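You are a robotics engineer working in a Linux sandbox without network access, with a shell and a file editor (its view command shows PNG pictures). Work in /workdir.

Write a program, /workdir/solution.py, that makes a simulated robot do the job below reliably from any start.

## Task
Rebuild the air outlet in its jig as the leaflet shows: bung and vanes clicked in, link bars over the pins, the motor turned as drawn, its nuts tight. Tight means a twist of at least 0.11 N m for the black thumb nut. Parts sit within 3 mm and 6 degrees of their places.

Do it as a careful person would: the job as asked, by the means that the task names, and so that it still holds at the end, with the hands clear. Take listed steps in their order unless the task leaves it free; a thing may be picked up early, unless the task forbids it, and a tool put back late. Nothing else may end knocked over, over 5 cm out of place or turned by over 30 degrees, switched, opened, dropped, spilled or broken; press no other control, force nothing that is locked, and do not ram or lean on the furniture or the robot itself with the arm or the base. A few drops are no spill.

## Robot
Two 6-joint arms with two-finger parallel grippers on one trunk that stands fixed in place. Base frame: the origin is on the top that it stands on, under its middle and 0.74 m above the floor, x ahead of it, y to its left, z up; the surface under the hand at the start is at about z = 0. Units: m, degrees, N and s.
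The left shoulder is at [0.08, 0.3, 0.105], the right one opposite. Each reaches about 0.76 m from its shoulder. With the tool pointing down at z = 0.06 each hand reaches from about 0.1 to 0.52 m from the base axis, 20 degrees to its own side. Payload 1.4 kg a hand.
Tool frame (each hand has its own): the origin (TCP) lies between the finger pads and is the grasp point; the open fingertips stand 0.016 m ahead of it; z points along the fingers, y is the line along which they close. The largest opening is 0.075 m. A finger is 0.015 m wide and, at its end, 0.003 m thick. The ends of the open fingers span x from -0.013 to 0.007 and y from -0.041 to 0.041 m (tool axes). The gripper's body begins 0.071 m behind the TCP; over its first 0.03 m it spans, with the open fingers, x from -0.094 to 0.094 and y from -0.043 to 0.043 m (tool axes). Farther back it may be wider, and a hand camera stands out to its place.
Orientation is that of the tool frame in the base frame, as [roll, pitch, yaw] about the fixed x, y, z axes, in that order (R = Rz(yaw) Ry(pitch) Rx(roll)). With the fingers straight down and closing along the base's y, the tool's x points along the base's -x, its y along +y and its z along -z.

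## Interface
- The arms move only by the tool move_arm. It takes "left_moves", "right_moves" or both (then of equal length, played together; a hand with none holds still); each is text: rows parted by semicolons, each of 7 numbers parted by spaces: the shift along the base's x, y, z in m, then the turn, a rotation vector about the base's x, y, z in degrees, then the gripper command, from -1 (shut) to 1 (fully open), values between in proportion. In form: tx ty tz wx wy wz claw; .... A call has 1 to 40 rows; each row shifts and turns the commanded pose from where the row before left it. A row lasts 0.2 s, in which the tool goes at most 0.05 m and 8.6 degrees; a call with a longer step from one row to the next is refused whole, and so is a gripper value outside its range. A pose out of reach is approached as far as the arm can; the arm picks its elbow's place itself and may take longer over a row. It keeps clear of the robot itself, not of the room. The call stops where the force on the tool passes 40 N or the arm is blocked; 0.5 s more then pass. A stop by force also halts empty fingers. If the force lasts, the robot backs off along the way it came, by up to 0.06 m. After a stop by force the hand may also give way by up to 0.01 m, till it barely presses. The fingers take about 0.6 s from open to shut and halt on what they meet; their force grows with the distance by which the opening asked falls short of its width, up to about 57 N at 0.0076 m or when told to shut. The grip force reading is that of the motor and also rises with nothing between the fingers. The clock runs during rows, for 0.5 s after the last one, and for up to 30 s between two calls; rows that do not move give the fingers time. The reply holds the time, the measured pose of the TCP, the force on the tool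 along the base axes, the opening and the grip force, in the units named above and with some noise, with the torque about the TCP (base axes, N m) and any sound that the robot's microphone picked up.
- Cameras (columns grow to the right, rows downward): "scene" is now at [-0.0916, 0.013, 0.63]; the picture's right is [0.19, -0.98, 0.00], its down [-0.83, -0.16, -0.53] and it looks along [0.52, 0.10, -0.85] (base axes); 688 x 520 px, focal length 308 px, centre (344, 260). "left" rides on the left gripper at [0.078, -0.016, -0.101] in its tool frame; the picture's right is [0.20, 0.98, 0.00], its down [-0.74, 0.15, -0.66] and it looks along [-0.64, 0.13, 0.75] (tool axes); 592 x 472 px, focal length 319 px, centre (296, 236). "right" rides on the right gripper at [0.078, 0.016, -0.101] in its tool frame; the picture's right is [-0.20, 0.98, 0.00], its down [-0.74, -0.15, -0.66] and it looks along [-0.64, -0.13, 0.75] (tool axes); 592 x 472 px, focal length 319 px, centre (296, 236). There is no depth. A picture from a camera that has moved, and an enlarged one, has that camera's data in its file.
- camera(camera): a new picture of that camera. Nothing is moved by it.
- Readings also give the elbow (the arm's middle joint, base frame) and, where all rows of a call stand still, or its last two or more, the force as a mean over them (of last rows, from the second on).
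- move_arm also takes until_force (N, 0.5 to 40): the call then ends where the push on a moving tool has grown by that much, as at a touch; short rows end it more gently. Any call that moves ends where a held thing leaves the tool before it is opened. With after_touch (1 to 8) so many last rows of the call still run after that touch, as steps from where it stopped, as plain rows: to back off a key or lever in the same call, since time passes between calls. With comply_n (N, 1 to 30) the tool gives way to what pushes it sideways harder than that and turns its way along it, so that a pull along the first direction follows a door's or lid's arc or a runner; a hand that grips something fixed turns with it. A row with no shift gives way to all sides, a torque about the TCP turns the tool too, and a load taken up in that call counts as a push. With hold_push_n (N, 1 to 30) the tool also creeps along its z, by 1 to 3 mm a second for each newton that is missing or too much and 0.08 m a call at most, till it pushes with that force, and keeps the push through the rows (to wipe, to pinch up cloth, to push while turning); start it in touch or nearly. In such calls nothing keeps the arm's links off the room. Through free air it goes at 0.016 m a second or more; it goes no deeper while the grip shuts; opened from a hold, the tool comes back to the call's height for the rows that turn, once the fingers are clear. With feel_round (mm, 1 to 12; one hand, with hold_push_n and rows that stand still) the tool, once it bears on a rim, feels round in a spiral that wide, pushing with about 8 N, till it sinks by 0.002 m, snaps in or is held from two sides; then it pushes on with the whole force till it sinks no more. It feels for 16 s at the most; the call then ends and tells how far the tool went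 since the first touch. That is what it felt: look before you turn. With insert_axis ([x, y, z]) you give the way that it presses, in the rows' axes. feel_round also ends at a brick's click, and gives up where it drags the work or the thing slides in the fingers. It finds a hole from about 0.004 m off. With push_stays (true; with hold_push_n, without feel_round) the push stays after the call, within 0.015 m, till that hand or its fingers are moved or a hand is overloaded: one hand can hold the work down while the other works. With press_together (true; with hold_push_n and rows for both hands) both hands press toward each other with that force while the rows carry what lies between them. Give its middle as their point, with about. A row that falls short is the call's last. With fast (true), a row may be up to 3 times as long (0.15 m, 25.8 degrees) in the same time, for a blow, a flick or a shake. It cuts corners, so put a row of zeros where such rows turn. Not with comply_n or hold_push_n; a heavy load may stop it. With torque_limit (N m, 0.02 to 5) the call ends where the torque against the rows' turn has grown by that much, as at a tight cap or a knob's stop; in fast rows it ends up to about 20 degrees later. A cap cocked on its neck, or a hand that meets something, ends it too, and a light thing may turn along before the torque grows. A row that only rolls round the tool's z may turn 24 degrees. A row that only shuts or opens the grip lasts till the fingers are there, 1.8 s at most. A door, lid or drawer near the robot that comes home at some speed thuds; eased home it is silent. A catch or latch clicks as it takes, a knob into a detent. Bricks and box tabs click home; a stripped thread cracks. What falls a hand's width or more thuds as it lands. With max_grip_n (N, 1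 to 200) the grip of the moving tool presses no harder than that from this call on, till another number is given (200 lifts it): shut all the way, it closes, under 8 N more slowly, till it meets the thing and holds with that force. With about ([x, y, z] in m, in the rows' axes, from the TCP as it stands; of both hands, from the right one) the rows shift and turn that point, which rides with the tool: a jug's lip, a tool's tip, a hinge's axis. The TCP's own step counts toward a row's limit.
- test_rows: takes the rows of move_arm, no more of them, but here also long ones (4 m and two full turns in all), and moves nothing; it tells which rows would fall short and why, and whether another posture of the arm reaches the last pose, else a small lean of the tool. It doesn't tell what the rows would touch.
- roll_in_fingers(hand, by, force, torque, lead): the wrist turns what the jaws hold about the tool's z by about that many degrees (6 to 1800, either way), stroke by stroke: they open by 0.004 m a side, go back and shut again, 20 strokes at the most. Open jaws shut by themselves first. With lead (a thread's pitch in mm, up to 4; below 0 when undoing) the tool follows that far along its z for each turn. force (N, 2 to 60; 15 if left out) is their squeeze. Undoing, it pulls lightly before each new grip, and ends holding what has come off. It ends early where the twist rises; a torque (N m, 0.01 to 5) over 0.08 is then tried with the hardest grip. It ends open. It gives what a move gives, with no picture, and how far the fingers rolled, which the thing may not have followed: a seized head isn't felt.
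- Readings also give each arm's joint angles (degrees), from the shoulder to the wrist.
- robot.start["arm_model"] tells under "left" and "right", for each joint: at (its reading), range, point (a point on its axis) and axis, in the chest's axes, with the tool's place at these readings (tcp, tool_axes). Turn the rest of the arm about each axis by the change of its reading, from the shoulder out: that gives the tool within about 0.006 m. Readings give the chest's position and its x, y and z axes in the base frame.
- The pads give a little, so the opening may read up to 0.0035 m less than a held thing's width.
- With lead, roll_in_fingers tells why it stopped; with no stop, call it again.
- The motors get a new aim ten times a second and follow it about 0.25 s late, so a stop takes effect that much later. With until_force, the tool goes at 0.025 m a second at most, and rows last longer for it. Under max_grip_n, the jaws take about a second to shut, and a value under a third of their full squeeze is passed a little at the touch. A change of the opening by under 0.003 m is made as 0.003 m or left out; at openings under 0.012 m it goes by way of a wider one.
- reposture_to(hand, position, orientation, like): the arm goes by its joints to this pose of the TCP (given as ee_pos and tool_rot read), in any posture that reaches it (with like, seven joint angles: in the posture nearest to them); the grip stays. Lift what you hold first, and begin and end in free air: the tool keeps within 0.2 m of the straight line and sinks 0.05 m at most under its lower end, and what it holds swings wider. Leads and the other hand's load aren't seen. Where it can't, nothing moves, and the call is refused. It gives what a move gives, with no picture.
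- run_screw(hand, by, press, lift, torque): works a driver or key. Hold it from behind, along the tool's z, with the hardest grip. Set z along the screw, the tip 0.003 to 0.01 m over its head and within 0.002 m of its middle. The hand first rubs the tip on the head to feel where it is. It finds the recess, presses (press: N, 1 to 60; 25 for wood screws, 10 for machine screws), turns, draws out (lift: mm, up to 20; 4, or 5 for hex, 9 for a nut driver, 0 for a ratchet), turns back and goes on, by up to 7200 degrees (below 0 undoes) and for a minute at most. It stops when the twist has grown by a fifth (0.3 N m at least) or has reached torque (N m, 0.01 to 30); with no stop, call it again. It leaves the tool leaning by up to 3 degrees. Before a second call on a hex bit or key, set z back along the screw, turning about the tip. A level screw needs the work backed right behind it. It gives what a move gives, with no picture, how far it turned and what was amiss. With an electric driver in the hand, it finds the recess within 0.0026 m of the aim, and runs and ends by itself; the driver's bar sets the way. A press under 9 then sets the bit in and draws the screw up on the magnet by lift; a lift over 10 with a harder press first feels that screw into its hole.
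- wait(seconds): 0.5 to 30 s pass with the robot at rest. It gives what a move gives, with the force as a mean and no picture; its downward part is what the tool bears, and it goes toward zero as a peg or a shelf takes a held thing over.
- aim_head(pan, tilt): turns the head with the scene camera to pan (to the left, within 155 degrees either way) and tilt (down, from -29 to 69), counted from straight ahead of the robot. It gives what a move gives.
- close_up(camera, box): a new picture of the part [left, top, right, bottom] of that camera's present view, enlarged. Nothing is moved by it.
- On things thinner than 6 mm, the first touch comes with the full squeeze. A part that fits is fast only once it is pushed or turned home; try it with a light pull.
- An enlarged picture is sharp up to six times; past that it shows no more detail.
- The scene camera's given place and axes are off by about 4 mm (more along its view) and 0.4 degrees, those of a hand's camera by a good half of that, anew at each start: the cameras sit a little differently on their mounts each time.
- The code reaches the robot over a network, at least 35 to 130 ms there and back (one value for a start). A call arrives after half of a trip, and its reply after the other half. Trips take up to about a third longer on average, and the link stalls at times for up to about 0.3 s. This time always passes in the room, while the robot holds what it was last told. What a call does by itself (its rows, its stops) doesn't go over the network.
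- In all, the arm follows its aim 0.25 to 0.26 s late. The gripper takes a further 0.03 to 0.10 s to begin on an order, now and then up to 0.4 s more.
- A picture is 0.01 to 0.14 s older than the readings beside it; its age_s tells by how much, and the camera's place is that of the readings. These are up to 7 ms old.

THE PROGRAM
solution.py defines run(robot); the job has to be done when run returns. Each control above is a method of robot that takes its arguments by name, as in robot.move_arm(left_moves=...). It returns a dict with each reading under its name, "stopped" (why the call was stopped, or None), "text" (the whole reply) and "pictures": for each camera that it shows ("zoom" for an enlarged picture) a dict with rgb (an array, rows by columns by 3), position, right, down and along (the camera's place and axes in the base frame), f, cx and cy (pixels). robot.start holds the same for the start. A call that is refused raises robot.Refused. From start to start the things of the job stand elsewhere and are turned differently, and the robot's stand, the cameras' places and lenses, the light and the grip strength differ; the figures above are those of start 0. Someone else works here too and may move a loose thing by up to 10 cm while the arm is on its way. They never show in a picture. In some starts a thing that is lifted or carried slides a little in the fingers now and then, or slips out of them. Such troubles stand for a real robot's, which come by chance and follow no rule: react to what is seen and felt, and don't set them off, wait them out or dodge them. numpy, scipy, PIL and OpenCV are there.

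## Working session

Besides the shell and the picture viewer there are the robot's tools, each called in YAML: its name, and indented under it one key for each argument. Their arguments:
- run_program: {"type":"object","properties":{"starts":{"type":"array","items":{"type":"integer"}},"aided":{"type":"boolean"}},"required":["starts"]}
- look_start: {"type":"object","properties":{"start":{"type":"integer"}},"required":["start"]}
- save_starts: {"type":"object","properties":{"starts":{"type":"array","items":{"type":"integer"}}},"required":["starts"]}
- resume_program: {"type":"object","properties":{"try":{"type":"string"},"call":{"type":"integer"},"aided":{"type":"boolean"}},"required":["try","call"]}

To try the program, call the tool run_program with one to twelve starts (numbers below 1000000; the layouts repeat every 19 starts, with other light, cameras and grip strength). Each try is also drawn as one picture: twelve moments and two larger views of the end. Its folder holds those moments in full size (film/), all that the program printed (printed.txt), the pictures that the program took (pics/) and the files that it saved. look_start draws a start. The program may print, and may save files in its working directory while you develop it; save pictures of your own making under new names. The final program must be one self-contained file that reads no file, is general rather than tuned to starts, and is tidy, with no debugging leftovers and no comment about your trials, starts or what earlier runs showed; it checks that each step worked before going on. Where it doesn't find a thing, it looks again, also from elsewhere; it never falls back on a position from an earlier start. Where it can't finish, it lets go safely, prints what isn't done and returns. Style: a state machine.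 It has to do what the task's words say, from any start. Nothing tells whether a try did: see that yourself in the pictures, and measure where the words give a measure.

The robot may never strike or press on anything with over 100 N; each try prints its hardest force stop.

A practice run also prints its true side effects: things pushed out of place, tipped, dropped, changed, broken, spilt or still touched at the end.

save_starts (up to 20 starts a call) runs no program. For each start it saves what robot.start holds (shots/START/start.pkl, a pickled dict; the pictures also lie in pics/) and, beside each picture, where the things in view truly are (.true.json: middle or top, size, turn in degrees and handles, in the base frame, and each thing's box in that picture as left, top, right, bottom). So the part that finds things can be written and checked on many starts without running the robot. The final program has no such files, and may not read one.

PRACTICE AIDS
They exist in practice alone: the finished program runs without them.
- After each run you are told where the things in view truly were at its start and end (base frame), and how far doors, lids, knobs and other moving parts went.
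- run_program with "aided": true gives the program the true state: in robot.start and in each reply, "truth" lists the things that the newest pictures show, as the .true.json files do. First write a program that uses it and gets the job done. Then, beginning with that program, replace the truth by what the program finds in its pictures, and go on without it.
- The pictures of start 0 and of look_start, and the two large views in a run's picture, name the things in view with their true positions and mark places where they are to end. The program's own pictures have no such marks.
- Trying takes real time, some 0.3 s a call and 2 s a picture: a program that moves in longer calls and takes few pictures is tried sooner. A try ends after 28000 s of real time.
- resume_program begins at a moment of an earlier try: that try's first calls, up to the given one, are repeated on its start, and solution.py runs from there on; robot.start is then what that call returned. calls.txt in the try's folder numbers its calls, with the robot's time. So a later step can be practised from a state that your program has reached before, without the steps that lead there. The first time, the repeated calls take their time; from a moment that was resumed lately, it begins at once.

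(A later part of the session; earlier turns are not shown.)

```bash
cd /workdir && for n in 6 7; do echo "=== $n"; awk '/vane 6 insert/{f=1} f' runs/034_start$n/log.txt | grep -v "fit vane NO\|frame True\|  survey" | cut -c1-165 | head -26; done; for n in 0 1 4 6 7 8 9 10 11; do echo "== $n"; grep "DROPPED\|fit vane OK.*up -\?0\.\|  move .*w[15]6" runs/034_start$n/log.txt | cut -c1-120 | awk '/DROPPED/{c=0} {c++} c<=3'; done
```

```text
=== 6
 256 vane 6 insert t458 real711 right off [ 134.9 -124.9   16.2] [-0.3  0.   1.6] F[-1.9 -1.  -2. ] gap 2.5
 260 DROPPED [  3.8 -41.7  45.9]
 260   SETBACK Stopped('dropped on purpose')
 260 vane 6 recover t466 real722 right off [ 3.8 -0.7 24.9] [ 0.  -0.5  0.3] F[ 0.   0.5 -0.2] gap 0.0
 261 vane 6 choose t468 real723 right F[ 0.2  0.  -0.2] gap 20.0
 261 vane 6 plan t468 real723 right F[ 0.2  0.  -0.2] gap 20.0
 261   move left final w3 cost 1.2 to [319.5 -41.   21. ] lean 15>15
 261 vane 6 pick t468 real723 right F[ 0.2  0.  -0.2] gap 20.0
 266    fit vane OK sup 0.95 n168 col 0.83 sh 0.45 at [315.1  -3.8  44.3] yaw 0 up 1.00 moved [-0.1 37.2  0.5  0.  -0.1  0. ] n074
 266 vane 6 plan t481 real737 left F[-2.5  4.3 -2.9] gap 33.6
 266   move right final w56 cost 10.2 to [319.5 -41.   21. ] lean 15>15
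 266 vane 6 pick t481 real745 left F[-2.5  4.3 -2.9] gap 33.6
 271    fit vane OK sup 0.92 n144 col 0.57 sh 0.12 at [315.7  -1.7  43.9] yaw 0 up 1.00 moved [ 0.5  2.4 -0.4  0.8  0.1 -0.4] n075
 272       steer [-2.  -2.2 -2.3] F[1.4 0.4 1.6] gap 66.0
 273    fit vane OK sup 0.93 n192 col 0.59 sh 0.30 at [315.6  -2.7  44.2] yaw 0 up 1.00 moved [-0.2 -1.   0.3 -0.   0.4  0.1] n076
 274       steer [-0.  -0.   0.3] F[1.2 0.2 1.9] gap 66.0
 276       steer [-3.  -3.4 -7. ] off [-4.1 34.4 13.3] [-0.4  1.5 -0.2] F[-1.7 -2.1 -7.1] gap 54.7
 276 vane 6 insert t507 real774 right off [-4.1 34.4 13.3] [-0.4  1.5 -0.2] F[-1.7 -2.1 -7.1] gap 54.7
 278    frame False 0.35 n51 m0.30 tcp moved [0. 0. 0.] [0. 0. 0.] n077
 278    held 0.89/0.99 0.89/0.99 0.90/0.99 shift [0.  1.  0.5] [ 1.2 -0.1  0.3] n078
 279       steer [-3.1 -3.4 -3.5] off [-4.1 -4.1 10.7] [-1.   1.4 -0.1] F[ 3.1  0.8 -1.3] gap 54.7
 280    frame False 0.38 n57 m0.32 tcp moved [0. 0. 0.] [0. 0. 0.] n079
 280    held 0.87/0.99 0.87/0.99 shift [ 0.  0. -0.] [ 0. -0.  0.] n080
 281    frame False 0.54 n135 m0.43 tcp moved [0. 0. 0.] [0. 0. 0.] n081
 281   SETBACK Setback('the frame is not seen')
 281 vane 6 recover t513 real797 right off [-4.  -4.1 10.7] [-1.   1.3 -0.1] F[ 3.1  0.8 -1.3] gap 54.7
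=== 7
 253 vane 6 insert t506 real783 right off [157.7 -37.   20.6] [  0.3  -0.4 -15.1] F[-6.  -3.5 -1.6] gap 2.4
 257 DROPPED [  2.5 -43.   41.8]
 257   SETBACK Stopped('dropped on purpose')
 257 vane 6 recover t515 real793 right off [ 2.5 -2.  20.8] [-0.5  0.   0.2] F[ 0.  -0.3 -0.2] gap 0.0
 258 vane 6 choose t516 real793 right F[-1.3 -0.1 -1. ] gap 20.0
 258 vane 6 plan t516 real793 right F[-1.3 -0.1 -1. ] gap 20.0
 258   move left final w3 cost 1.3 to [312.5 -34.2  21. ] lean 20>20
 258 vane 6 pick t516 real794 right F[-1.3 -0.1 -1. ] gap 20.0
 263    fit vane OK sup 0.98 n172 col 0.83 sh 0.38 at [308.4   3.7  43.3] yaw -0 up 1.00 moved [-0.3 37.9 -0.6  0.1  0.2 -0.2] n068
 263 vane 6 plan t529 real809 left F[-2.9  4.7 -1.5] gap 34.4
 263   move left final w3 cost 2.0 to [312.5 -34.2  21. ] lean 15>15
 263 vane 6 pick t529 real810 left F[-2.9  4.7 -1.5] gap 34.4
 266    fit vane OK sup 0.97 n138 col 0.63 sh 0.44 at [308.6   4.   44.4] yaw -0 up 1.00 moved [ 0.2  0.3  1.2 -0.1 -0.1 -0. ] n069
 267       steer [-0.   1.7  0.6] F[ 3.8 -3.7  1.5] gap 34.4
 268    fit vane OK sup 0.98 n197 col 0.65 sh 0.44 at [309.3   3.6  44.1] yaw -0 up 1.00 moved [ 0.7 -0.5 -0.3 -0.1  0.1 -0.1] n070
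 269       steer [-0.9  0.9 -4.4] F[ 0.2 -0.3  2.8] gap 34.4
 270       steer [ 1.3 -2.8  2.2] F[ 1.4  1.4 -2.1] gap 34.4
 271       steer [-0.2 -0.8 -0.1] F[-0.6 -0.1  1.5] gap 34.4
 273       steer [-3.6  4.1 -7.1] off [-3.7 42.  13.1] [ 1.1  1.2 -0.2] F[ 0.   0.2 -6.9] gap 2.4
 273 vane 6 insert t546 real829 left off [-3.7 42.  13.1] [ 1.1  1.2 -0.2] F[ 0.   0.2 -6.9] gap 2.4
 274    !! None stopped in row 8 (left hand): the held thing left the tool; the commanded pose is now the measured one
 275   SETBACK Stopped('stopped in row 8 (left hand): the held thing left the tool; the commanded pose is now the measured one')
 275 vane 6 recover t548 real833 left off [-11.7 -49.3  80. ] [-17.2  -6.9  -1.5] F[-0.2 -0.6  0.1] gap 0.0
 276 vane 6 choose t550 real834 left F[ 0.1  0.7 -0.1] gap 20.0
 276 vane 6 plan t550 real834 left F[ 0.1  0.7 -0.1] gap 20.0
 276 vane 6 find t550 real834 left F[ 0.1  0.7 -0.1] gap 20.0
== 0
 101    fit vane OK sup 0.91 n186 col 0.88 sh 0.92 at [320.4 221.8  43.6] yaw -0 up 1.00 moved [ 0.1 -0.  -0.2  0.2 -0.1
 122    fit vane OK sup 0.93 n193 col 0.79 sh 0.92 at [320.2 183.9  43.9] yaw -0 up 1.00 moved [-0.   0.   0.1  0.  -0. 
 134 DROPPED [ 50.7 134.5 129.2]
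 190    fit vane OK sup 0.76 n141 col 0.93 sh 0.98 at [427.7 208.6  20.5] yaw 50 up 0.13 moved [ -1.6  -9.9  -4.8   2.  
== 1
  62    fit vane OK sup 0.89 n184 col 0.61 sh 0.92 at [273.8 121.9  43.6] yaw -1 up 1.00 moved [ 0.1 -0.1 -0.2  0.2 -0.1
  96    fit vane OK sup 0.91 n183 col 0.67 sh 0.92 at [273.8  83.9  43.6] yaw 0 up 1.00 moved [ 0.2  0.  -0.1  0.2 -0.  
 117    fit vane OK sup 0.97 n195 col 0.73 sh 0.92 at [273.5  46.   43.9] yaw 0 up 1.00 moved [-0.1 -0.   0.1  0.  -0.  
 159 DROPPED [ 4.4 -5.1 71.2]
 187    fit vane OK sup 0.92 n230 col 0.82 sh 0.94 at [435.7  17.1   7. ] yaw 152 up -0.00 moved [ -2.6  -5.2  -3.8  -4.
 189    fit vane OK sup 0.92 n238 col 0.79 sh 0.92 at [435.2  17.5   7. ] yaw 152 up -0.00 moved [ -4.2   3.   -1.1  -4.
== 4
  61    fit vane OK sup 0.96 n195 col 0.74 sh 0.92 at [313.8 -32.1  44. ] yaw -0 up 1.00 moved [-0.1 -0.1  0.2  0.1 -0.1
  86    fit vane OK sup 0.97 n194 col 0.79 sh 0.92 at [313.9 -70.1  43.9] yaw -0 up 1.00 moved [-0.  -0.   0.1  0.1 -0. 
 109    fit vane OK sup 0.96 n185 col 0.85 sh 0.92 at [ 313.9 -108.1   43.7] yaw -0 up 1.00 moved [ 0.2 -0.1 -0.1 -0.   
 125 DROPPED [ 0.4 52.9 50.6]
 129    fit vane OK sup 0.97 n175 col 0.63 sh 0.92 at [ 311.7 -146.8   45.2] yaw -0 up 1.00 moved [-2.1 -0.7  1.4  0.   
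 131    fit vane OK sup 0.95 n219 col 0.65 sh 0.92 at [ 313.6 -145.8   45.4] yaw -0 up 1.00 moved [ 2.   1.   0.3  0.1 -
 174 DROPPED [  0.3 -42.1  46.1]
 200    fit vane OK sup 0.95 n265 col 0.89 sh 0.89 at [ 314.5 -238.1   45.4] yaw 0 up 1.00 moved [11.4 11.9 -2.9 28.1  0
 203    fit vane OK sup 0.93 n166 col 0.71 sh 0.92 at [ 313.2 -238.9   44.7] yaw 0 up 1.00 moved [ 6.2  3.4 -9.5 -0.2  0
 229 DROPPED [ -0.1 -78.3  43.1]
 245    fit vane OK sup 0.93 n189 col 0.82 sh 0.92 at [ 313.5 -276.    43.6] yaw -0 up 1.00 moved [ 0.2 -0.  -0.2 -0.2 -
 266    fit vane OK sup 0.95 n193 col 0.98 sh 0.92 at [ 313.3 -314.1   43.7] yaw 0 up 1.00 moved [ 0.   0.  -0.1 -0.   0
== 6
  79    fit vane OK sup 0.88 n186 col 0.69 sh 0.92 at [314.1 164.8  43.9] yaw 0 up 1.00 moved [-0.  -0.1  0.1  0.2 -0.1 
  91 DROPPED [  1.  127.7  44.9]
 106    fit vane OK sup 0.89 n188 col 0.84 sh 0.92 at [314.3 126.9  44. ] yaw 0 up 1.00 moved [-0.  -0.1  0.2  0.  -0.  
 131    fit vane OK sup 0.99 n204 col 0.98 sh 0.92 at [314.6  88.9  43.8] yaw 0 up 1.00 moved [ 0.  -0.  -0.   0.  -0.  
 143 DROPPED [ 39.1  17.2 108.9]
 146    fit vane OK sup 0.87 n251 col 0.99 sh 1.00 at [441.8   4.    4.7] yaw -97 up -0.08 moved [-3.5 -0.5  3.3 -8.8  7
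 146   move right meet w16 cost 9.5 to [229.  -18.  158.6] lean 26>60
 207 DROPPED [ 80.3 -11.4 158.8]
 210    fit vane OK sup 0.79 n273 col 0.97 sh 1.00 at [464.9   6.7   4.5] yaw -178 up -0.09 moved [-3.7  0.5  1.1  8.9  
 210   move left meet w56 cost 8.0 to [229.2   7.9 150.3] lean 19>45
 260 DROPPED [  3.8 -41.7  45.9]
 266    fit vane OK sup 0.95 n168 col 0.83 sh 0.45 at [315.1  -3.8  44.3] yaw 0 up 1.00 moved [-0.1 37.2  0.5  0.  -0.1 
 266   move right final w56 cost 10.2 to [319.5 -41.   21. ] lean 15>15
== 7
  66    fit vane OK sup 0.88 n184 col 0.62 sh 0.92 at [309.1 171.7  43.7] yaw -0 up 1.00 moved [ 0.1 -0.1 -0.1  0.2  0. 
  93    fit vane OK sup 0.90 n188 col 0.91 sh 0.92 at [308.9 133.8  43.9] yaw -0 up 1.00 moved [-0.  -0.   0.1  0.1 -0. 
 105 DROPPED [ 1.2 87.2 55.3]
 109    fit vane OK sup 0.94 n179 col 0.60 sh 0.92 at [309.6  95.   45.6] yaw -1 up 1.00 moved [ 0.9 -0.9  1.8 -0.1 -0.3
 111    fit vane OK sup 0.96 n223 col 0.60 sh 0.92 at [310.3  95.2  45.3] yaw -1 up 1.00 moved [ 0.7  0.3 -0.3  0.2  0.1
 132 DROPPED [ -4.2 -12.1 146. ]
 140    fit vane OK sup 0.83 n228 col 0.74 sh 0.81 at [254.   46.4  18.8] yaw 90 up -0.51 moved [ -7.1  -7.9  -5.  -34.9
 140   move right meet w16 cost 5.3 to [229.2  -7.9 150.3] lean 16>75
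 194 DROPPED [ 1.2 -4.3 38.9]
 203    fit vane OK sup 0.90 n263 col 0.73 sh 0.95 at [283.1  13.1  27.3] yaw 67 up 0.02 moved [-4.2  0.2  2.3 -2.8 -6.8
 203   move right meet w16 cost 5.6 to [229.2  -7.9 150.3] lean 4>60
 257 DROPPED [  2.5 -43.   41.8]
 263    fit vane OK sup 0.98 n172 col 0.83 sh 0.38 at [308.4   3.7  43.3] yaw -0 up 1.00 moved [-0.3 37.9 -0.6  0.1  0.2
 266    fit vane OK sup 0.97 n138 col 0.63 sh 0.44 at [308.6   4.   44.4] yaw -0 up 1.00 moved [ 0.2  0.3  1.2 -0.1 -0.1
== 8
  68 DROPPED [142.8 221.8 121.4]
  71    fit vane OK sup 0.82 n245 col 0.74 sh 0.95 at [495.4 317.    3.1] yaw -24 up -0.08 moved [ 0.4 -0.3 -7.7  8.8  6
  71   move left meet w16 cost 11.6 to [202.    9.  158.6] lean 4>30
 123 DROPPED [ 53.7 141.1  88.3]
 131    fit vane OK sup 0.88 n271 col 0.77 sh 1.00 at [329.9 278.5   6.1] yaw 54 up 0.01 moved [ 4.6 -0.2  3.3  3.7 -5.6
 131   move left meet w16 cost 10.9 to [224.   19.7 158.6] lean 26>60
 183 DROPPED [ 46.8 101.8  95.6]
== 9
  79    fit vane OK sup 0.90 n166 col 0.77 sh 0.92 at [320.9 159.4  43.8] yaw -1 up 1.00 moved [-0.  -0.1  0.   0.2  0.1
 104    fit vane OK sup 0.96 n193 col 0.88 sh 0.92 at [320.5 121.5  43.6] yaw -1 up 1.00 moved [ 0.2 -0.  -0.2  0.1  0.1
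 127    fit vane OK sup 0.98 n194 col 0.82 sh 0.92 at [319.9  83.5  43.6] yaw -1 up 1.00 moved [ 0.3 -0.  -0.2  0.1 -0. 
 162 DROPPED [ 45.4 -12.1  86.1]
== 10
  85 DROPPED [172.4 263.  178.3]
  93    fit vane OK sup 0.96 n266 col 0.93 sh 1.00 at [395.7 384.6  15.1] yaw -145 up 0.05 moved [ 1.9  1.6 -0.5 -1.8 -3
  93   move left relay w16 cost 16.2 to [161.7  12.1   6.2] lean 25>4
 184 DROPPED [ 49.8  98.5 103.2]
 187    fit vane OK sup 0.83 n260 col 0.91 sh 1.00 at [512.9 226.5   4.1] yaw -60 up -0.08 moved [ 1.5  0.6 -7.   8.7 -0
 187   move left relay w56 cost 20.3 to [182.7 -84.    6.2] lean 19>19
 255 DROPPED [ 84.7  55.4 122.3]
 263    fit vane OK sup 0.91 n226 col 0.77 sh 0.78 at [407.2 134.4   4.4] yaw 53 up -0.08 moved [ 5.5  0.4  2.1  8.8 -7.
 263   move left relay w56 cost 18.7 to [144.   42.7   6.2] lean 11>11
 333 DROPPED [ 1.7 -2.2 47. ]
 351    fit vane OK sup 0.95 n194 col 0.90 sh 0.92 at [312.4 118.2  43.8] yaw -0 up 1.00 moved [ 0.1 -0.   0.   0.1  0. 
 365 DROPPED [ 43.3 -49.5 145.9]
 368    fit vane OK sup 0.89 n267 col 0.91 sh 1.00 at [463.7  77.8   9.6] yaw -53 up -0.20 moved [  2.6  -0.1   8.6 -15.
 368   move left meet w56 cost 8.9 to [222.2  11.9 150.3] lean 6>75
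 424 DROPPED [  85.1 -137.9  143.9]
 433    fit vane OK sup 0.85 n207 col 0.77 sh 0.78 at [400.4 -91.    4.5] yaw 24 up -0.08 moved [-1.7  0.7 -1.4  8.8 -6.
 433   move right meet w16 cost 5.0 to [222.2 -11.9 150.3] lean 4>60
== 11
  97    fit vane OK sup 0.82 n177 col 0.51 sh 0.86 at [261.4 113.2  43.4] yaw -0 up 1.00 moved [ 0.3 -0.  -0.4  0.2 -0. 
 118    fit vane OK sup 0.89 n185 col 0.77 sh 0.92 at [261.3  75.3  43.6] yaw -0 up 1.00 moved [ 0.1  0.  -0.2  0.1  0.1
 130 DROPPED [-1.  89.3 45.8]
 145    fit vane OK sup 0.93 n186 col 0.59 sh 0.88 at [261.9  37.3  43.4] yaw -0 up 1.00 moved [ 0.7  0.  -0.4  0.1  0.2
 161 DROPPED [ 1.6 49.9 42.3]
 178    fit vane OK sup 0.94 n191 col 0.98 sh 0.92 at [261.3  -0.8  43.7] yaw 0 up 1.00 moved [ 0.1 -0.1 -0.1  0.1  0.1 
 199    fit vane OK sup 0.97 n191 col 0.99 sh 0.92 at [261.2 -54.7  43.7] yaw -0 up 1.00 moved [ 0.1 -0.1 -0.1 -0.  -0.1
 211 DROPPED [ 39.4 -42.   87.6]
 214    fit vane OK sup 0.86 n284 col 0.96 sh 1.00 at [ 380.4 -161.5    7.4] yaw -43 up -0.01 moved [  3.1   2.4   0.5  
 214   move right meet w16 cost 6.3 to [222.2 -11.9 150.3] lean 11>60
 269 DROPPED [  52.9 -116.1  111.4]
 273    fit vane OK sup 0.91 n265 col 0.83 sh 0.95 at [ 446.5 -176.5    7.1] yaw 17 up -0.05 moved [-0.8 -2.2 -5.9 -5.9 
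 275    fit vane OK sup 0.90 n271 col 0.85 sh 0.95 at [ 446.5 -176.6    7. ] yaw 17 up -0.05 moved [-2.  -2.  -3.8 -5.9 
```

```bash
cd /workdir; ls; wc -l src/*.py
```

```text
build.py
dev.py
dry.py
ed.py
exp
fit_boards.py
fit_fingers.py
fit_frame.py
fit_more.py
fit_motor.py
fit_parts.py
fit_vane.py
fit_vane2.py
fr1.py
fr2.py
fr3.py
fr4.py
fr5.py
fr6.py
fr7.py
fr8.py
kin.py
lib0.py
mock.py
mont.py
pics
runs
shots
snap.py
solution.py
src
start0
t1.py
tmp
   112 src/a_head.py
   187 src/b_shape.py
   153 src/c_models.py
   345 src/d_fit.py
   357 src/e_arm.py
   127 src/f_kinds.py
   144 src/g_world.py
   239 src/h_plan.py
   114 src/i_scout.py
   557 src/j_job.py
  2335 total
```

```bash
cd /workdir; cat src/j_job.py
```

```text
# -------------------------------------------------------------------------- the job

class Hold:
    """A part between the pads.  They centre and square it; in their plane it may shift and turn."""

    def __init__(self, arm, grasp, thing):
        self.arm, self.grasp, self.thing = arm, grasp, thing
        self.pads = inv(grasp.pose) @ grasp.pads
        free = self.freedoms()
        away = as_six(inv(arm.tool() @ self.pads) @ thing.pose @ grasp.pads)
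        self.pose = self.pads @ offset(free @ np.linalg.lstsq(free, away, rcond=None)[0]) @ inv(grasp.pads)

    def freedoms(self):
        """The motions that the pads allow, in their axes: up, level, a tilt, and a spin of what is round."""
        up = unit(self.arm.tool()[2, :3] * (1, 0, 1))
        spin = self.grasp.pads[2, :3] * (not self.grasp.flat and not self.thing.kind.round)
        return block_diag(np.c_[up, np.cross(EY, up)], np.c_[EY, spin])

    def doubt(self, up, level, tilt):
        """Covariance in the part's axes of such motions (mm, degrees)."""
        free = self.freedoms() * (up * MM, level * MM, tilt * DEG, max(tilt, 2) * DEG)
        change = adjoint(inv(self.pose) @ self.pads)
        return change @ (free @ free.T + spread(0.1, 0.4, 0.1, 0.7, 0.1, 0.7)) @ change.T

    def placed(self):
        return self.arm.tool() @ self.pose

    def firm(self):
        return self.arm.gap > 0.45 * self.grasp.width

    def balls(self):
        points = apply(self.pose, self.thing.kind.dots)
        return np.c_[points, np.full(len(points), 2 * MM)]


class Step:
    """One line of the leaflet, and how far it has got."""

    def __init__(self, name, kind, seat):
        self.name, self.kind, self.seat = name, kind, seat
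        self.thing, self.done = None, False
        self.setbacks = self.effort = 0
        self.twists, self.drags = [], [0.05]


class State(Enum):
    SURVEY = auto()
    CHOOSE = auto()
    FIND = auto()
    PLAN = auto()
    PICK = auto()
    SET_DOWN = auto()
    HAND_OVER = auto()
    INSERT = auto()
    FEEL = auto()
    PRESS = auto()
    RELEASE = auto()
    CHECK = auto()
    REACH_NUT = auto()
    WIND = auto()
    CHECK_NUT = auto()
    RECOVER = auto()
    FINISH = auto()
    DONE = auto()


class Job:
    """The state machine.  Each state is the method of its name, which returns the next state."""

    PARK = np.array([0, -25, 95, 70, 90, 0]) * DEG
    MOST_SETBACKS, MOST_STATES = 8, 110
    SPIRAL = 2.2 * MM * np.array([(0, 0), (0, 1), (1, 1), (1, 0), (1, -1), (0, -1), (-1, -1), (-1, 0), (-1, 1), (0, 0),
                                  (1, 0), (2, 0.5), (2, -0.5), (1, 0), (-1, 0), (-2, -0.5), (-2, 0.5), (-1, 0), (0, 0)])
    SLIDES = (1, 1, 1.5), (5, 1.5, 4), (8, 6, 12)
    NUT_GRASP, NUT_OPENING = hand((0, 0, 29 * MM)), 42 * MM
    NUT_SQUEEZE, TIGHT = 45, 0.2

    def __init__(self, robot):
        self.robot = robot
        self.arms = [Arm(robot, side) for side in ("left", "right")]
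        self.eyes = {arm: Eye(robot, arm.side, arm) for arm in self.arms}
        self.scene = Eye(robot, "scene")
        self.world = World()
        self.scout = Scout(self.world, self.arms)
        self.steps = [Step(*step) for step in LEAFLET_STEPS]
        self.step, self.arm = self.steps[0], self.arms[0]
        self.move = None
        self.views = {arm: [] for arm in self.arms}

    def run(self):
        state = State.SURVEY
        while state is not State.DONE:
            self.step.effort += 1
            if self.step.effort > self.MOST_STATES or self.step.setbacks >= self.MOST_SETBACKS:
                state = State.FINISH
            try:
                state = getattr(self, state.name.lower())()
            except (Setback, self.robot.Refused) as trouble:
                print("%s, %s: %s" % (self.step.name, state.name.lower(), trouble))
                self.step.setbacks += 1
                self.arm.mishaps.append(self.arm.true_angles())
                state = State.RECOVER

    # -- getting about

    @property
    def eye(self):
        return self.eyes[self.arm]

    @property
    def hold(self):
        return self.arm.hold

    @property
    def seat(self):
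        return self.world.frame @ self.step.seat

    def other(self, arm):
        return self.arms[arm is self.arms[0]]

    def space(self, arm, without=(), parked=True, caution=1.0):
        other = self.other(arm)
        return Space(self.world, arm, other, self.PARK if parked else other.true_angles(), without, caution)

    def travel(self, posture):
        """Takes the working arm, with what it holds, to a posture.  If it is hemmed in, it goes back as it came."""
        arm, hold = self.arm, self.hold
        space = self.space(arm, [hold.thing] if hold else [], parked=False)
        while (way := space.route(posture, arm.gap, hold.balls() if hold else Space.NO_LOAD)) is None:
            if not arm.trail:
                raise Setback("the %s arm finds no clear way" % arm.side)
            arm.travel([arm.true_angles(), arm.trail.pop()])
        arm.travel(way)
        arm.trail = list(way[1:][-2:])
        if hold and not hold.firm():
            raise Setback("the part has slipped out")

    def back_off(self):
        """Draws the empty hand back along its fingers or, failing that, upward."""
        tool = self.arm.tool()
        for goal in (tool @ shift(z=-0.03), shift(z=0.03) @ tool):
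            with suppress(Setback, self.robot.Refused):
                self.arm.steer(goal, 8 * MM, free=False)
                return

    def use(self, arm, alone=True):
        """Makes an arm the working one.  If it is to work alone, the other gets out of its way."""
        if arm is not self.arm:
            if alone and np.abs(self.arm.true_angles() - self.PARK).max() > 6 * DEG:
                self.travel(self.PARK)
            arm.take(self.arm.reply)
            arm.reset_aim()
            self.arm = arm

    def best_view(self, arm, points, weights):
        """The new viewpoint from which an arm sees the most of some points, and how much that is."""
        eye, q = self.eyes[arm], self.space(arm).viewpoints()
        cameras = arm.chain.tool(q) @ eye.mount
        seen = (points - cameras[:, None, :3, 3]) @ cameras[:, :3, :3]
        pixels = eye.whole.project(seen)
        shown = eye.whole.shows(pixels, 10) & (eye.whole.sample(pixels, eye.whole.covered)[..., 0] == 0)
        worth = (shown * sharpness(seen, eye.whole.f)) @ weights
        for before in self.views[arm]:
            worth *= 1 - np.exp(-np.sum((q - before) ** 2, 1) / (45 * DEG) ** 2)
        return worth.max(), q[worth.argmax()]

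    def look_over(self, arms, points, weights=None):
        """Looks at some points from the best new viewpoint of any of some arms.  Tells whether the frame shows."""
        views = [(*self.best_view(arm, points, np.ones(len(points)) if weights is None else weights), arm)
                 for arm in arms]
        _, posture, arm = max(views, key=lambda view: view[0] * (1 + (view[2] is self.arm)))
        self.use(arm)
        self.views[arm].append(posture)
        self.travel(posture)
        return self.scout.survey(self.eye)

    def search(self, found, most):
        """Looks at ever new parts of the table till something is found."""
        world = self.world
        for _ in range(most):
            if found():
                break
            cells = world.inside(world.CELLS, 0.03)
            self.look_over(self.arms, world.CELLS[cells], world.interest[cells])
        return found()

    # -- the states

    def survey(self):
        """Finds the frame, learns both arms' errors from it, and finds the other things."""
        world = self.world
        self.scout.survey(self.scene)
        for arm in self.arms:
            self.use(arm)
            self.travel(self.PARK)
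            self.eye.find_mount()
        self.scout.survey(self.scene)
        if not self.search(lambda: world.frame is not None, 8):
            raise Setback("the frame is not found")
        marks = apply(world.frame, spots((0,), np.linspace(-225, 225, 16), DECK)[0])
        for arm in self.arms:
            framed = (self.look_over([arm], marks) for _ in range(7))
            if not all(any(framed) for _ in range(4)):
                raise Setback("the %s camera does not find the frame" % arm.side)
        self.search(lambda: not world.lost(), 10)
        return State.CHOOSE

    def choose(self):
        """Takes up the first step that isn't done, with the leftmost part of its kind."""
        steps = [step for step in self.steps if not step.done]
        if not steps:
            return State.FINISH
        step = self.step = steps[0]
        if not step.thing:
            for arm in self.arms:
                arm.mishaps.clear()
            taken = [other.thing for other in self.steps]
            step.thing = max((thing for thing in self.world.things if thing.kind is step.kind and thing not in taken),
                             key=lambda thing: -1 if thing.pose is None else thing.pose[1, 3])
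        return State.PLAN

    def find(self):
        """Looks for the part where it may be, then everywhere, and at last in its seat."""
        world, thing = self.world, self.step.thing
        self.views = {arm: [] for arm in self.arms}
        self.scout.survey(self.eye)
        if self.search(lambda: thing.pose is not None, 6):
            return State.PLAN
        world.interest[:], thing.strayed = 1, True
        self.scout.survey(self.scene)
        if self.search(lambda: thing.pose is not None, 12):
            return State.PLAN
        if not thing.board:
            self.look_over(self.arms, self.seat[None, :3, 3])
            thing.pose = self.seat
            if self.scout.check(self.eye, thing, 0.04, 2, 2, 4, 3, 3, 3):
                return State.PLAN
            thing.pose = None
        raise Setback("it is not found")

    def plan(self):
        """Chooses the next carry, for the hand that holds the part or for either."""
        thing = self.step.thing
        if self.other(self.arm).hold:
            thing.pose = self.other(self.arm).hold.placed()
            self.use(self.other(self.arm))
        hold = self.hold
        if thing.pose is None:
            return State.FIND
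        if thing.fitted:
            return State.REACH_NUT if self.step.twists else State.CHECK
        for caution in (1, 0.4, -0.2, -1):
            spaces = [self.space(arm, [thing], caution=caution) for arm in self.arms]
            self.move = plan_move(self.world, spaces, thing, self.seat, hold)
            if self.move:
                break
        else:
            if not hold:
                self.world.forget(thing.board or thing, thing.middle)
            raise Setback("no hand can bring it to its place")
        if hold:
            return self.delivery()
        thing.pose = thing.pose @ self.move.taken
        return State.PICK

    def delivery(self):
        return State.INSERT if self.move.final else State.HAND_OVER if self.move.taker else State.SET_DOWN

    def pick(self):
        thing, grasp, arm = self.step.thing, self.move.grasp, self.move.arm
        planned = thing.pose
        self.use(arm)
        self.travel(arm.postures(standoff(planned @ grasp.pose)))
        arm.grip(grasp.opening)
        if not self.scout.check(self.eye, thing, 0.03, 7, 7, 4, 3, 3, 7, flip=True):
            return self.miss()
        if not close_to(thing.pose, planned, 8 * MM, 8 * DEG):
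            return State.PLAN
        arm.steer(thing.pose @ grasp.pose @ shift(z=-0.016), 0.01)
        if not self.scout.check(self.eye, thing, 0.018, 1.5, 1.5, 1.5, 1, 1, 2):
            arm.steer(standoff(thing.pose @ grasp.pose), 0.01)
            return self.miss()
        self.seize(grasp)
        if self.move.final and thing.kind.sits(thing.pose, self.seat, 4.5 * MM, 6 * DEG):
            return State.PRESS
        arm.steer(shift(z=0.02) @ arm.tool(), free=False)
        return self.delivery()

    def seize(self, grasp):
        """Brings the open hand round the part, shuts it, and checks that it has the part as planned."""
        arm, thing = self.arm, self.step.thing
        arm.approach(thing.pose @ grasp.pose, 0.012 * arm.tool()[:3, 2], 1.8 * MM, 2 * DEG)
        if not close_to(arm.tool(), thing.pose @ grasp.pose, 3.5 * MM, 4 * DEG):
            raise Setback("the hand does not get round it")
        if grasp.by_touch:
            arm.press(thing.pose @ grasp.pose, -2.5 * EZ)
        arm.grip(0)
        if arm.gap < 0.45 * grasp.width:
            thing.board = None
            self.world.forget(thing, thing.middle)
            raise Setback("the fingers shut on nothing")
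        if not -3.5 * MM < arm.gap - grasp.width < 1.5 * MM:
            raise Setback("the fingers shut to %.1f mm" % (arm.gap / MM))
        arm.hold, thing.board, arm.clicked = Hold(arm, grasp, thing), None, False

    def miss(self):
        """The part is not where it was: it has to be looked for."""
        thing = self.step.thing
        print("%s: it is not where it was" % self.step.name)
        self.step.setbacks += 0.5
        thing.fitted = False
        self.world.forget(thing.board or thing, thing.middle)
        return State.FIND

    def look_at_load(self, *doubts):
        """Takes a picture of the held part and what is under it, and notes how it lies in the hand.

        The doubts are tried in turn; one that is wider counts only if it gives a better fit.
        """
        hold, eye = self.hold, self.eye
        kind = hold.thing.kind
        picture = eye.look(kind.around(hold.placed(), max(0.015, 0.05 - kind.size / 2)))
        whole = picture.cover
        picture.cover += kind.model.shape.mute().at(inv(eye.mount) @ hold.pose)
        framed = self.scout.take_bearings(eye, picture, [hold.thing])
        picture.cover = whole
        fits = [locate(kind.model, picture, inv(eye.mount) @ hold.pose, hold.doubt(*doubt)) for doubt in doubts]
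        fit = fits[np.argmax([fit.support + 0.5 * fit.colour - 0.045 * k for k, fit in enumerate(fits)])]
        if fit.support > 0.5:
            hold.pose = eye.mount @ fit.pose
        return framed

    def set_down(self):
        arm, hold, put = self.arm, self.hold, self.move.put
        self.travel(arm.postures(shift(z=0.025) @ put @ inv(hold.pose)))
        self.look_at_load(*self.SLIDES)
        arm.steer(put @ inv(hold.pose), 4 * MM, free=False)
        arm.press(put @ inv(hold.pose), -3 * EZ)
        return State.RELEASE

    def hand_over(self):
        """Holds the part out for the other hand, and lets go once that has it."""
        giver, hold, (taker, grasp) = self.arm, self.hold, self.move.taker
        self.travel(giver.postures(self.move.put @ inv(hold.pose)))
        self.look_at_load(*self.SLIDES)
        hold.thing.pose = hold.placed()
        self.use(taker, alone=False)
        self.travel(taker.postures(hold.thing.pose @ grasp.pose @ shift(z=-0.05)))
        taker.grip(grasp.opening)
        taker.steer(hold.thing.pose @ grasp.pose @ shift(z=-0.028))
        self.scout.check(self.eye, hold.thing, 0.02, 3, 3, 3, 2, 2, 2)
        self.seize(grasp)
        giver.hold = None
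        self.use(giver, alone=False)
        giver.grip(hold.grasp.opening)
        self.back_off()
        return State.PLAN

    def height(self):
        """How far the held part is over its seat."""
        return self.hold.placed()[2, 3] - self.move.put[2, 3]

    def aside(self):
        """How far the held part is beside its seat."""
        return np.linalg.norm((self.hold.placed() - self.move.put)[:2, 3])

    def insert(self):
        """Brings the part over its seat, lines it up by sight, and lowers it."""
        arm, hold, put, entry = self.arm, self.hold, self.move.put, self.step.kind.entry
        self.travel(arm.postures(shift(z=entry + 0.014) @ put @ inv(hold.pose)))
        self.look_at_load(*self.SLIDES)
        over = shift(z=entry + 0.004) @ put
        arm.steer(over @ inv(hold.pose))
        if not self.look_at_load((0.7, 0.7, 1), (5, 1.5, 4)) and not self.scout.take_bearings(
                self.eye, self.eye.look(), [hold.thing]):
            raise Setback("the frame is not seen")
        arm.approach(over @ inv(hold.pose), -0.009 * EZ, np.array([1, 0.9, 4]) * MM, 1.2 * DEG, 2)
        arm.steer(shift(z=0.002) @ put @ inv(hold.pose), 3 * MM, free=False)
        arm.press(arm.tool(), -4 * EZ, put[:3, 3])
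        return State.FEEL if self.height() > 0.5 * entry else State.PRESS

    def feel(self):
        """Slides the part about on the rim that it stands on, till it sinks."""
        arm, hold, put = self.arm, self.hold, self.move.put
        rim = self.height()
        for point in self.SPIRAL[:10 if self.step.kind is NUTS else None]:
            goal = shift(*point, self.height()) @ put
            force = 2 * unit((goal - hold.placed())[:3, 3]) - 5 * EZ
            arm.steer(goal @ inv(hold.pose), 1.2 * MM, free=False, rest=1,
                      give=arm.give(arm.true_angles(), force, goal[:3, 3]))
            rim = max(rim, self.height())
            if self.height() < rim - 3.5 * MM:
                break
        return State.PRESS

    def press(self):
        """Pushes the part home, harder and harder; if it stays high, it is lifted for a new try."""
        arm, hold, kind = self.arm, self.hold, self.step.kind
        home = arm.tool()
        for force in range(5, kind.push + 1, 4):
            if arm.clicked or (not kind.clicks and self.height() < 0.5 * MM):
                break
            home[2, 3] = arm.tool()[2, 3] - np.clip(self.height(), None, 3 * MM)
            try:
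                arm.press(home, -force * EZ, self.move.put[:3, 3])
            except Stopped:
                break
        for _ in range(1 if self.height() < 2.5 * MM else 2):
            home[2, 3] = arm.tool()[2, 3] - min(self.height(), 0)
            arm.press(home, np.zeros(3))
        if not hold.firm():
            raise Setback("the part has slipped out")
        touch, aside = self.height(), self.aside()
        if (touch > 2.5 * MM or aside > 6 * MM) and not (kind.clicks and arm.clicked):
            arm.steer(shift(z=kind.entry + 0.005 - min(touch, 0)) @ arm.tool(), free=False)
            hold.pose = inv(arm.tool()) @ shift(z=min(kind.entry - touch, 0)) @ hold.placed()
            raise Setback("it stands %.0f mm over its seat and %.0f mm beside it" % (touch / MM, aside / MM))
        if kind.clicks and not arm.clicked:
            print("%s: no click was heard" % self.step.name)
        hold.thing.fitted = True
        return State.RELEASE

    def release(self):
        hold, self.arm.hold = self.hold, None
        hold.thing.pose = self.move.put
        self.arm.grip(hold.grasp.opening)
        self.back_off()
        return State.PLAN

    def check(self):
        """Looks whether the part sits where it should; if that isn't plain, also from elsewhere."""
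        step, thing, seat = self.step, self.step.thing, self.move.put
        clicked, seen = step.kind.clicks and self.arm.clicked, False
        leeway = np.array([3, 3, 5.5 if step.kind is NUTS else 3]) * MM
        for margin, elsewhere in ((0.025, False), (0.07, False), (0.04, True)):
            if elsewhere:
                self.look_over([self.arm], seat[None, :3, 3])
            if self.scout.check(self.eye, thing, margin, 1, 1, 2, 1.5, 1.5, 1.5):
                seen = True
                if step.kind.sits(thing.pose, seat, leeway, 6 * DEG):
                    break
        else:
            if clicked:
                print("%s: it clicked in, but the pictures do not bear that out" % step.name)
            elif seen:
                thing.fitted = False
                raise Setback("it does not sit in its place")
            elif step.kind is not NUTS:
                return self.miss()
        if step.kind is NUTS:
            return State.REACH_NUT
        thing.pose, thing.fast, step.done = seat, step.kind.clicks, True
        return State.CHOOSE

    def nut_tools(self, angles, rise=0.0):
        """Tool poses round the nut, turned so far from the arm's line to it."""
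        x, y, z = self.seat[:3, 3]
        bearing = np.arctan2(y - self.arm.chain.points[0, 1], x - self.arm.chain.points[0, 0])
        return flat_pose(x, y, z + rise, bearing + np.asarray(angles) * DEG) @ self.NUT_GRASP

    def swing(self, start, end, sink=0.0, **options):
        angles = np.linspace(start, end, int(abs(end - start) / 7.5) + 2)[1:]
        self.arm.follow(self.arm.postures(self.nut_tools(angles, -sink)), **options)

    def reach_nut(self):
        """Brings the nearer hand down round the nut, wound up for a stroke."""
        self.use(min(self.arms, key=lambda arm: np.linalg.norm(arm.chain.points[0] - self.seat[:3, 3])))
        arm = self.arm
        self.travel(arm.postures(self.nut_tools(90, 0.03)))
        arm.grip(self.NUT_OPENING)
        self.scout.take_bearings(self.eye, self.eye.look())
        arm.approach(self.nut_tools(90, 0.016), -0.012 * EZ, 3.5 * MM, 3 * DEG)
        arm.steer(self.nut_tools(90), free=False)
        return State.WIND

    def wind(self):
        """Gives the nut a stroke: half a turn, or a short one once it resists.

        It is tight when, in two of three strokes, the twist less the wrist's own drag was well over what is asked.
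        """
        arm, step = self.arm, self.step
        arm.grip(0, max_grip_n=self.NUT_SQUEEZE if len(step.twists) < 18 else 200)
        if arm.gap < 8 * MM:
            step.twists, step.thing.fitted = [], False
        if abs(arm.gap - 17 * MM) > 2.5 * MM:
            raise Setback("the fingers shut to %.1f mm" % (arm.gap / MM))
        end = 45 if step.twists and step.twists[-1] > self.TIGHT / 2 else -90
        try:
            self.swing(90, end, 1.5 * MM, free=False, rest=1, torque_limit=self.TIGHT)
            step.twists.append(arm.torque[2] - np.median(step.drags))
        except Stopped:
            rolled_off = arm.gap < 8 * MM
            step.twists.append(self.TIGHT * (0.9 if rolled_off else 1))
        arm.grip(self.NUT_OPENING, max_grip_n=200)
        if sum(twist >= self.TIGHT for twist in step.twists[-3:]) >= 2:
            return State.CHECK_NUT
        self.swing(wrap(yaw_of(arm.tool()) - yaw_of(self.nut_tools(0))) / DEG, 90)
        step.drags.append(-arm.torque[2])
        return State.WIND

    def check_nut(self):
        """Looks whether the nut resists because it is down, not because it jams on the way."""
        nut = self.step.thing
        self.back_off()
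        nut.pose = down = shift(z=-THREAD * MM) @ self.seat
        self.scout.take_bearings(self.eye, self.eye.look())
        if self.scout.check(self.eye, nut, 0.05, 0.5, 0.5, 2, 0.7, 0.7, 0.1) and nut.pose[2, 3] > down[2, 3] + 2.7 * MM:
            self.step.twists = [0] * len(self.step.twists)
            raise Setback("it stands %.1f mm high" % ((nut.pose - down)[2, 3] / MM))
        nut.pose, self.step.done = down, True
        return State.CHOOSE

    def recover(self):
        """Gets the hand free after a setback, and goes on from what is known."""
        arm, hold = self.arm, self.hold
        if hold:
            there = self.aside() < 0.012 and not self.move.taker
            if hold.firm():
                return State.PRESS if there and self.move.final and self.height() < 3 * MM else State.PLAN
            arm.hold, hold.thing.pose, hold.thing.strayed = None, self.move.put, True
            if not there:
                self.world.forget(hold.thing, hold.placed()[:3, 3])
        with suppress(Setback, self.robot.Refused):
            if arm.claw == -1:
                arm.grip(arm.gap + 0.02, max_grip_n=200)
        if arm.tool()[2, 3] < 0.085 or self.other(arm).hold:
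            self.back_off()
        return State.CHOOSE if self.world.frame is not None else State.SURVEY

    def let_go(self):
        """Lowers what the hand holds till it rests on something, and opens the hand."""
        arm, hold, self.arm.hold = self.arm, self.hold, None
        if hold:
            low = apply(hold.placed(), hold.thing.kind.corners)[:, 2].min()
            with suppress(Setback, self.robot.Refused):
                arm.steer(shift(z=-low) @ arm.tool(), free=False, until_force=6)
            hold.thing.pose = hold.placed()
        self.recover()

    def finish(self):
        """Lets go, takes the hands away and tells what isn't done."""
        for arm in self.arm, self.other(self.arm):
            try:
                self.use(arm, alone=False)
                self.let_go()
                self.travel(self.PARK)
            except (Setback, self.robot.Refused) as trouble:
                print("the %s arm is not parked: %s" % (arm.side, trouble))
        left = [step.name for step in self.steps if not step.done]
        print("Not done: " + ", ".join(left) if left else "The outlet is rebuilt.")
        return State.DONE


def run(robot):
    Job(robot).run()
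```

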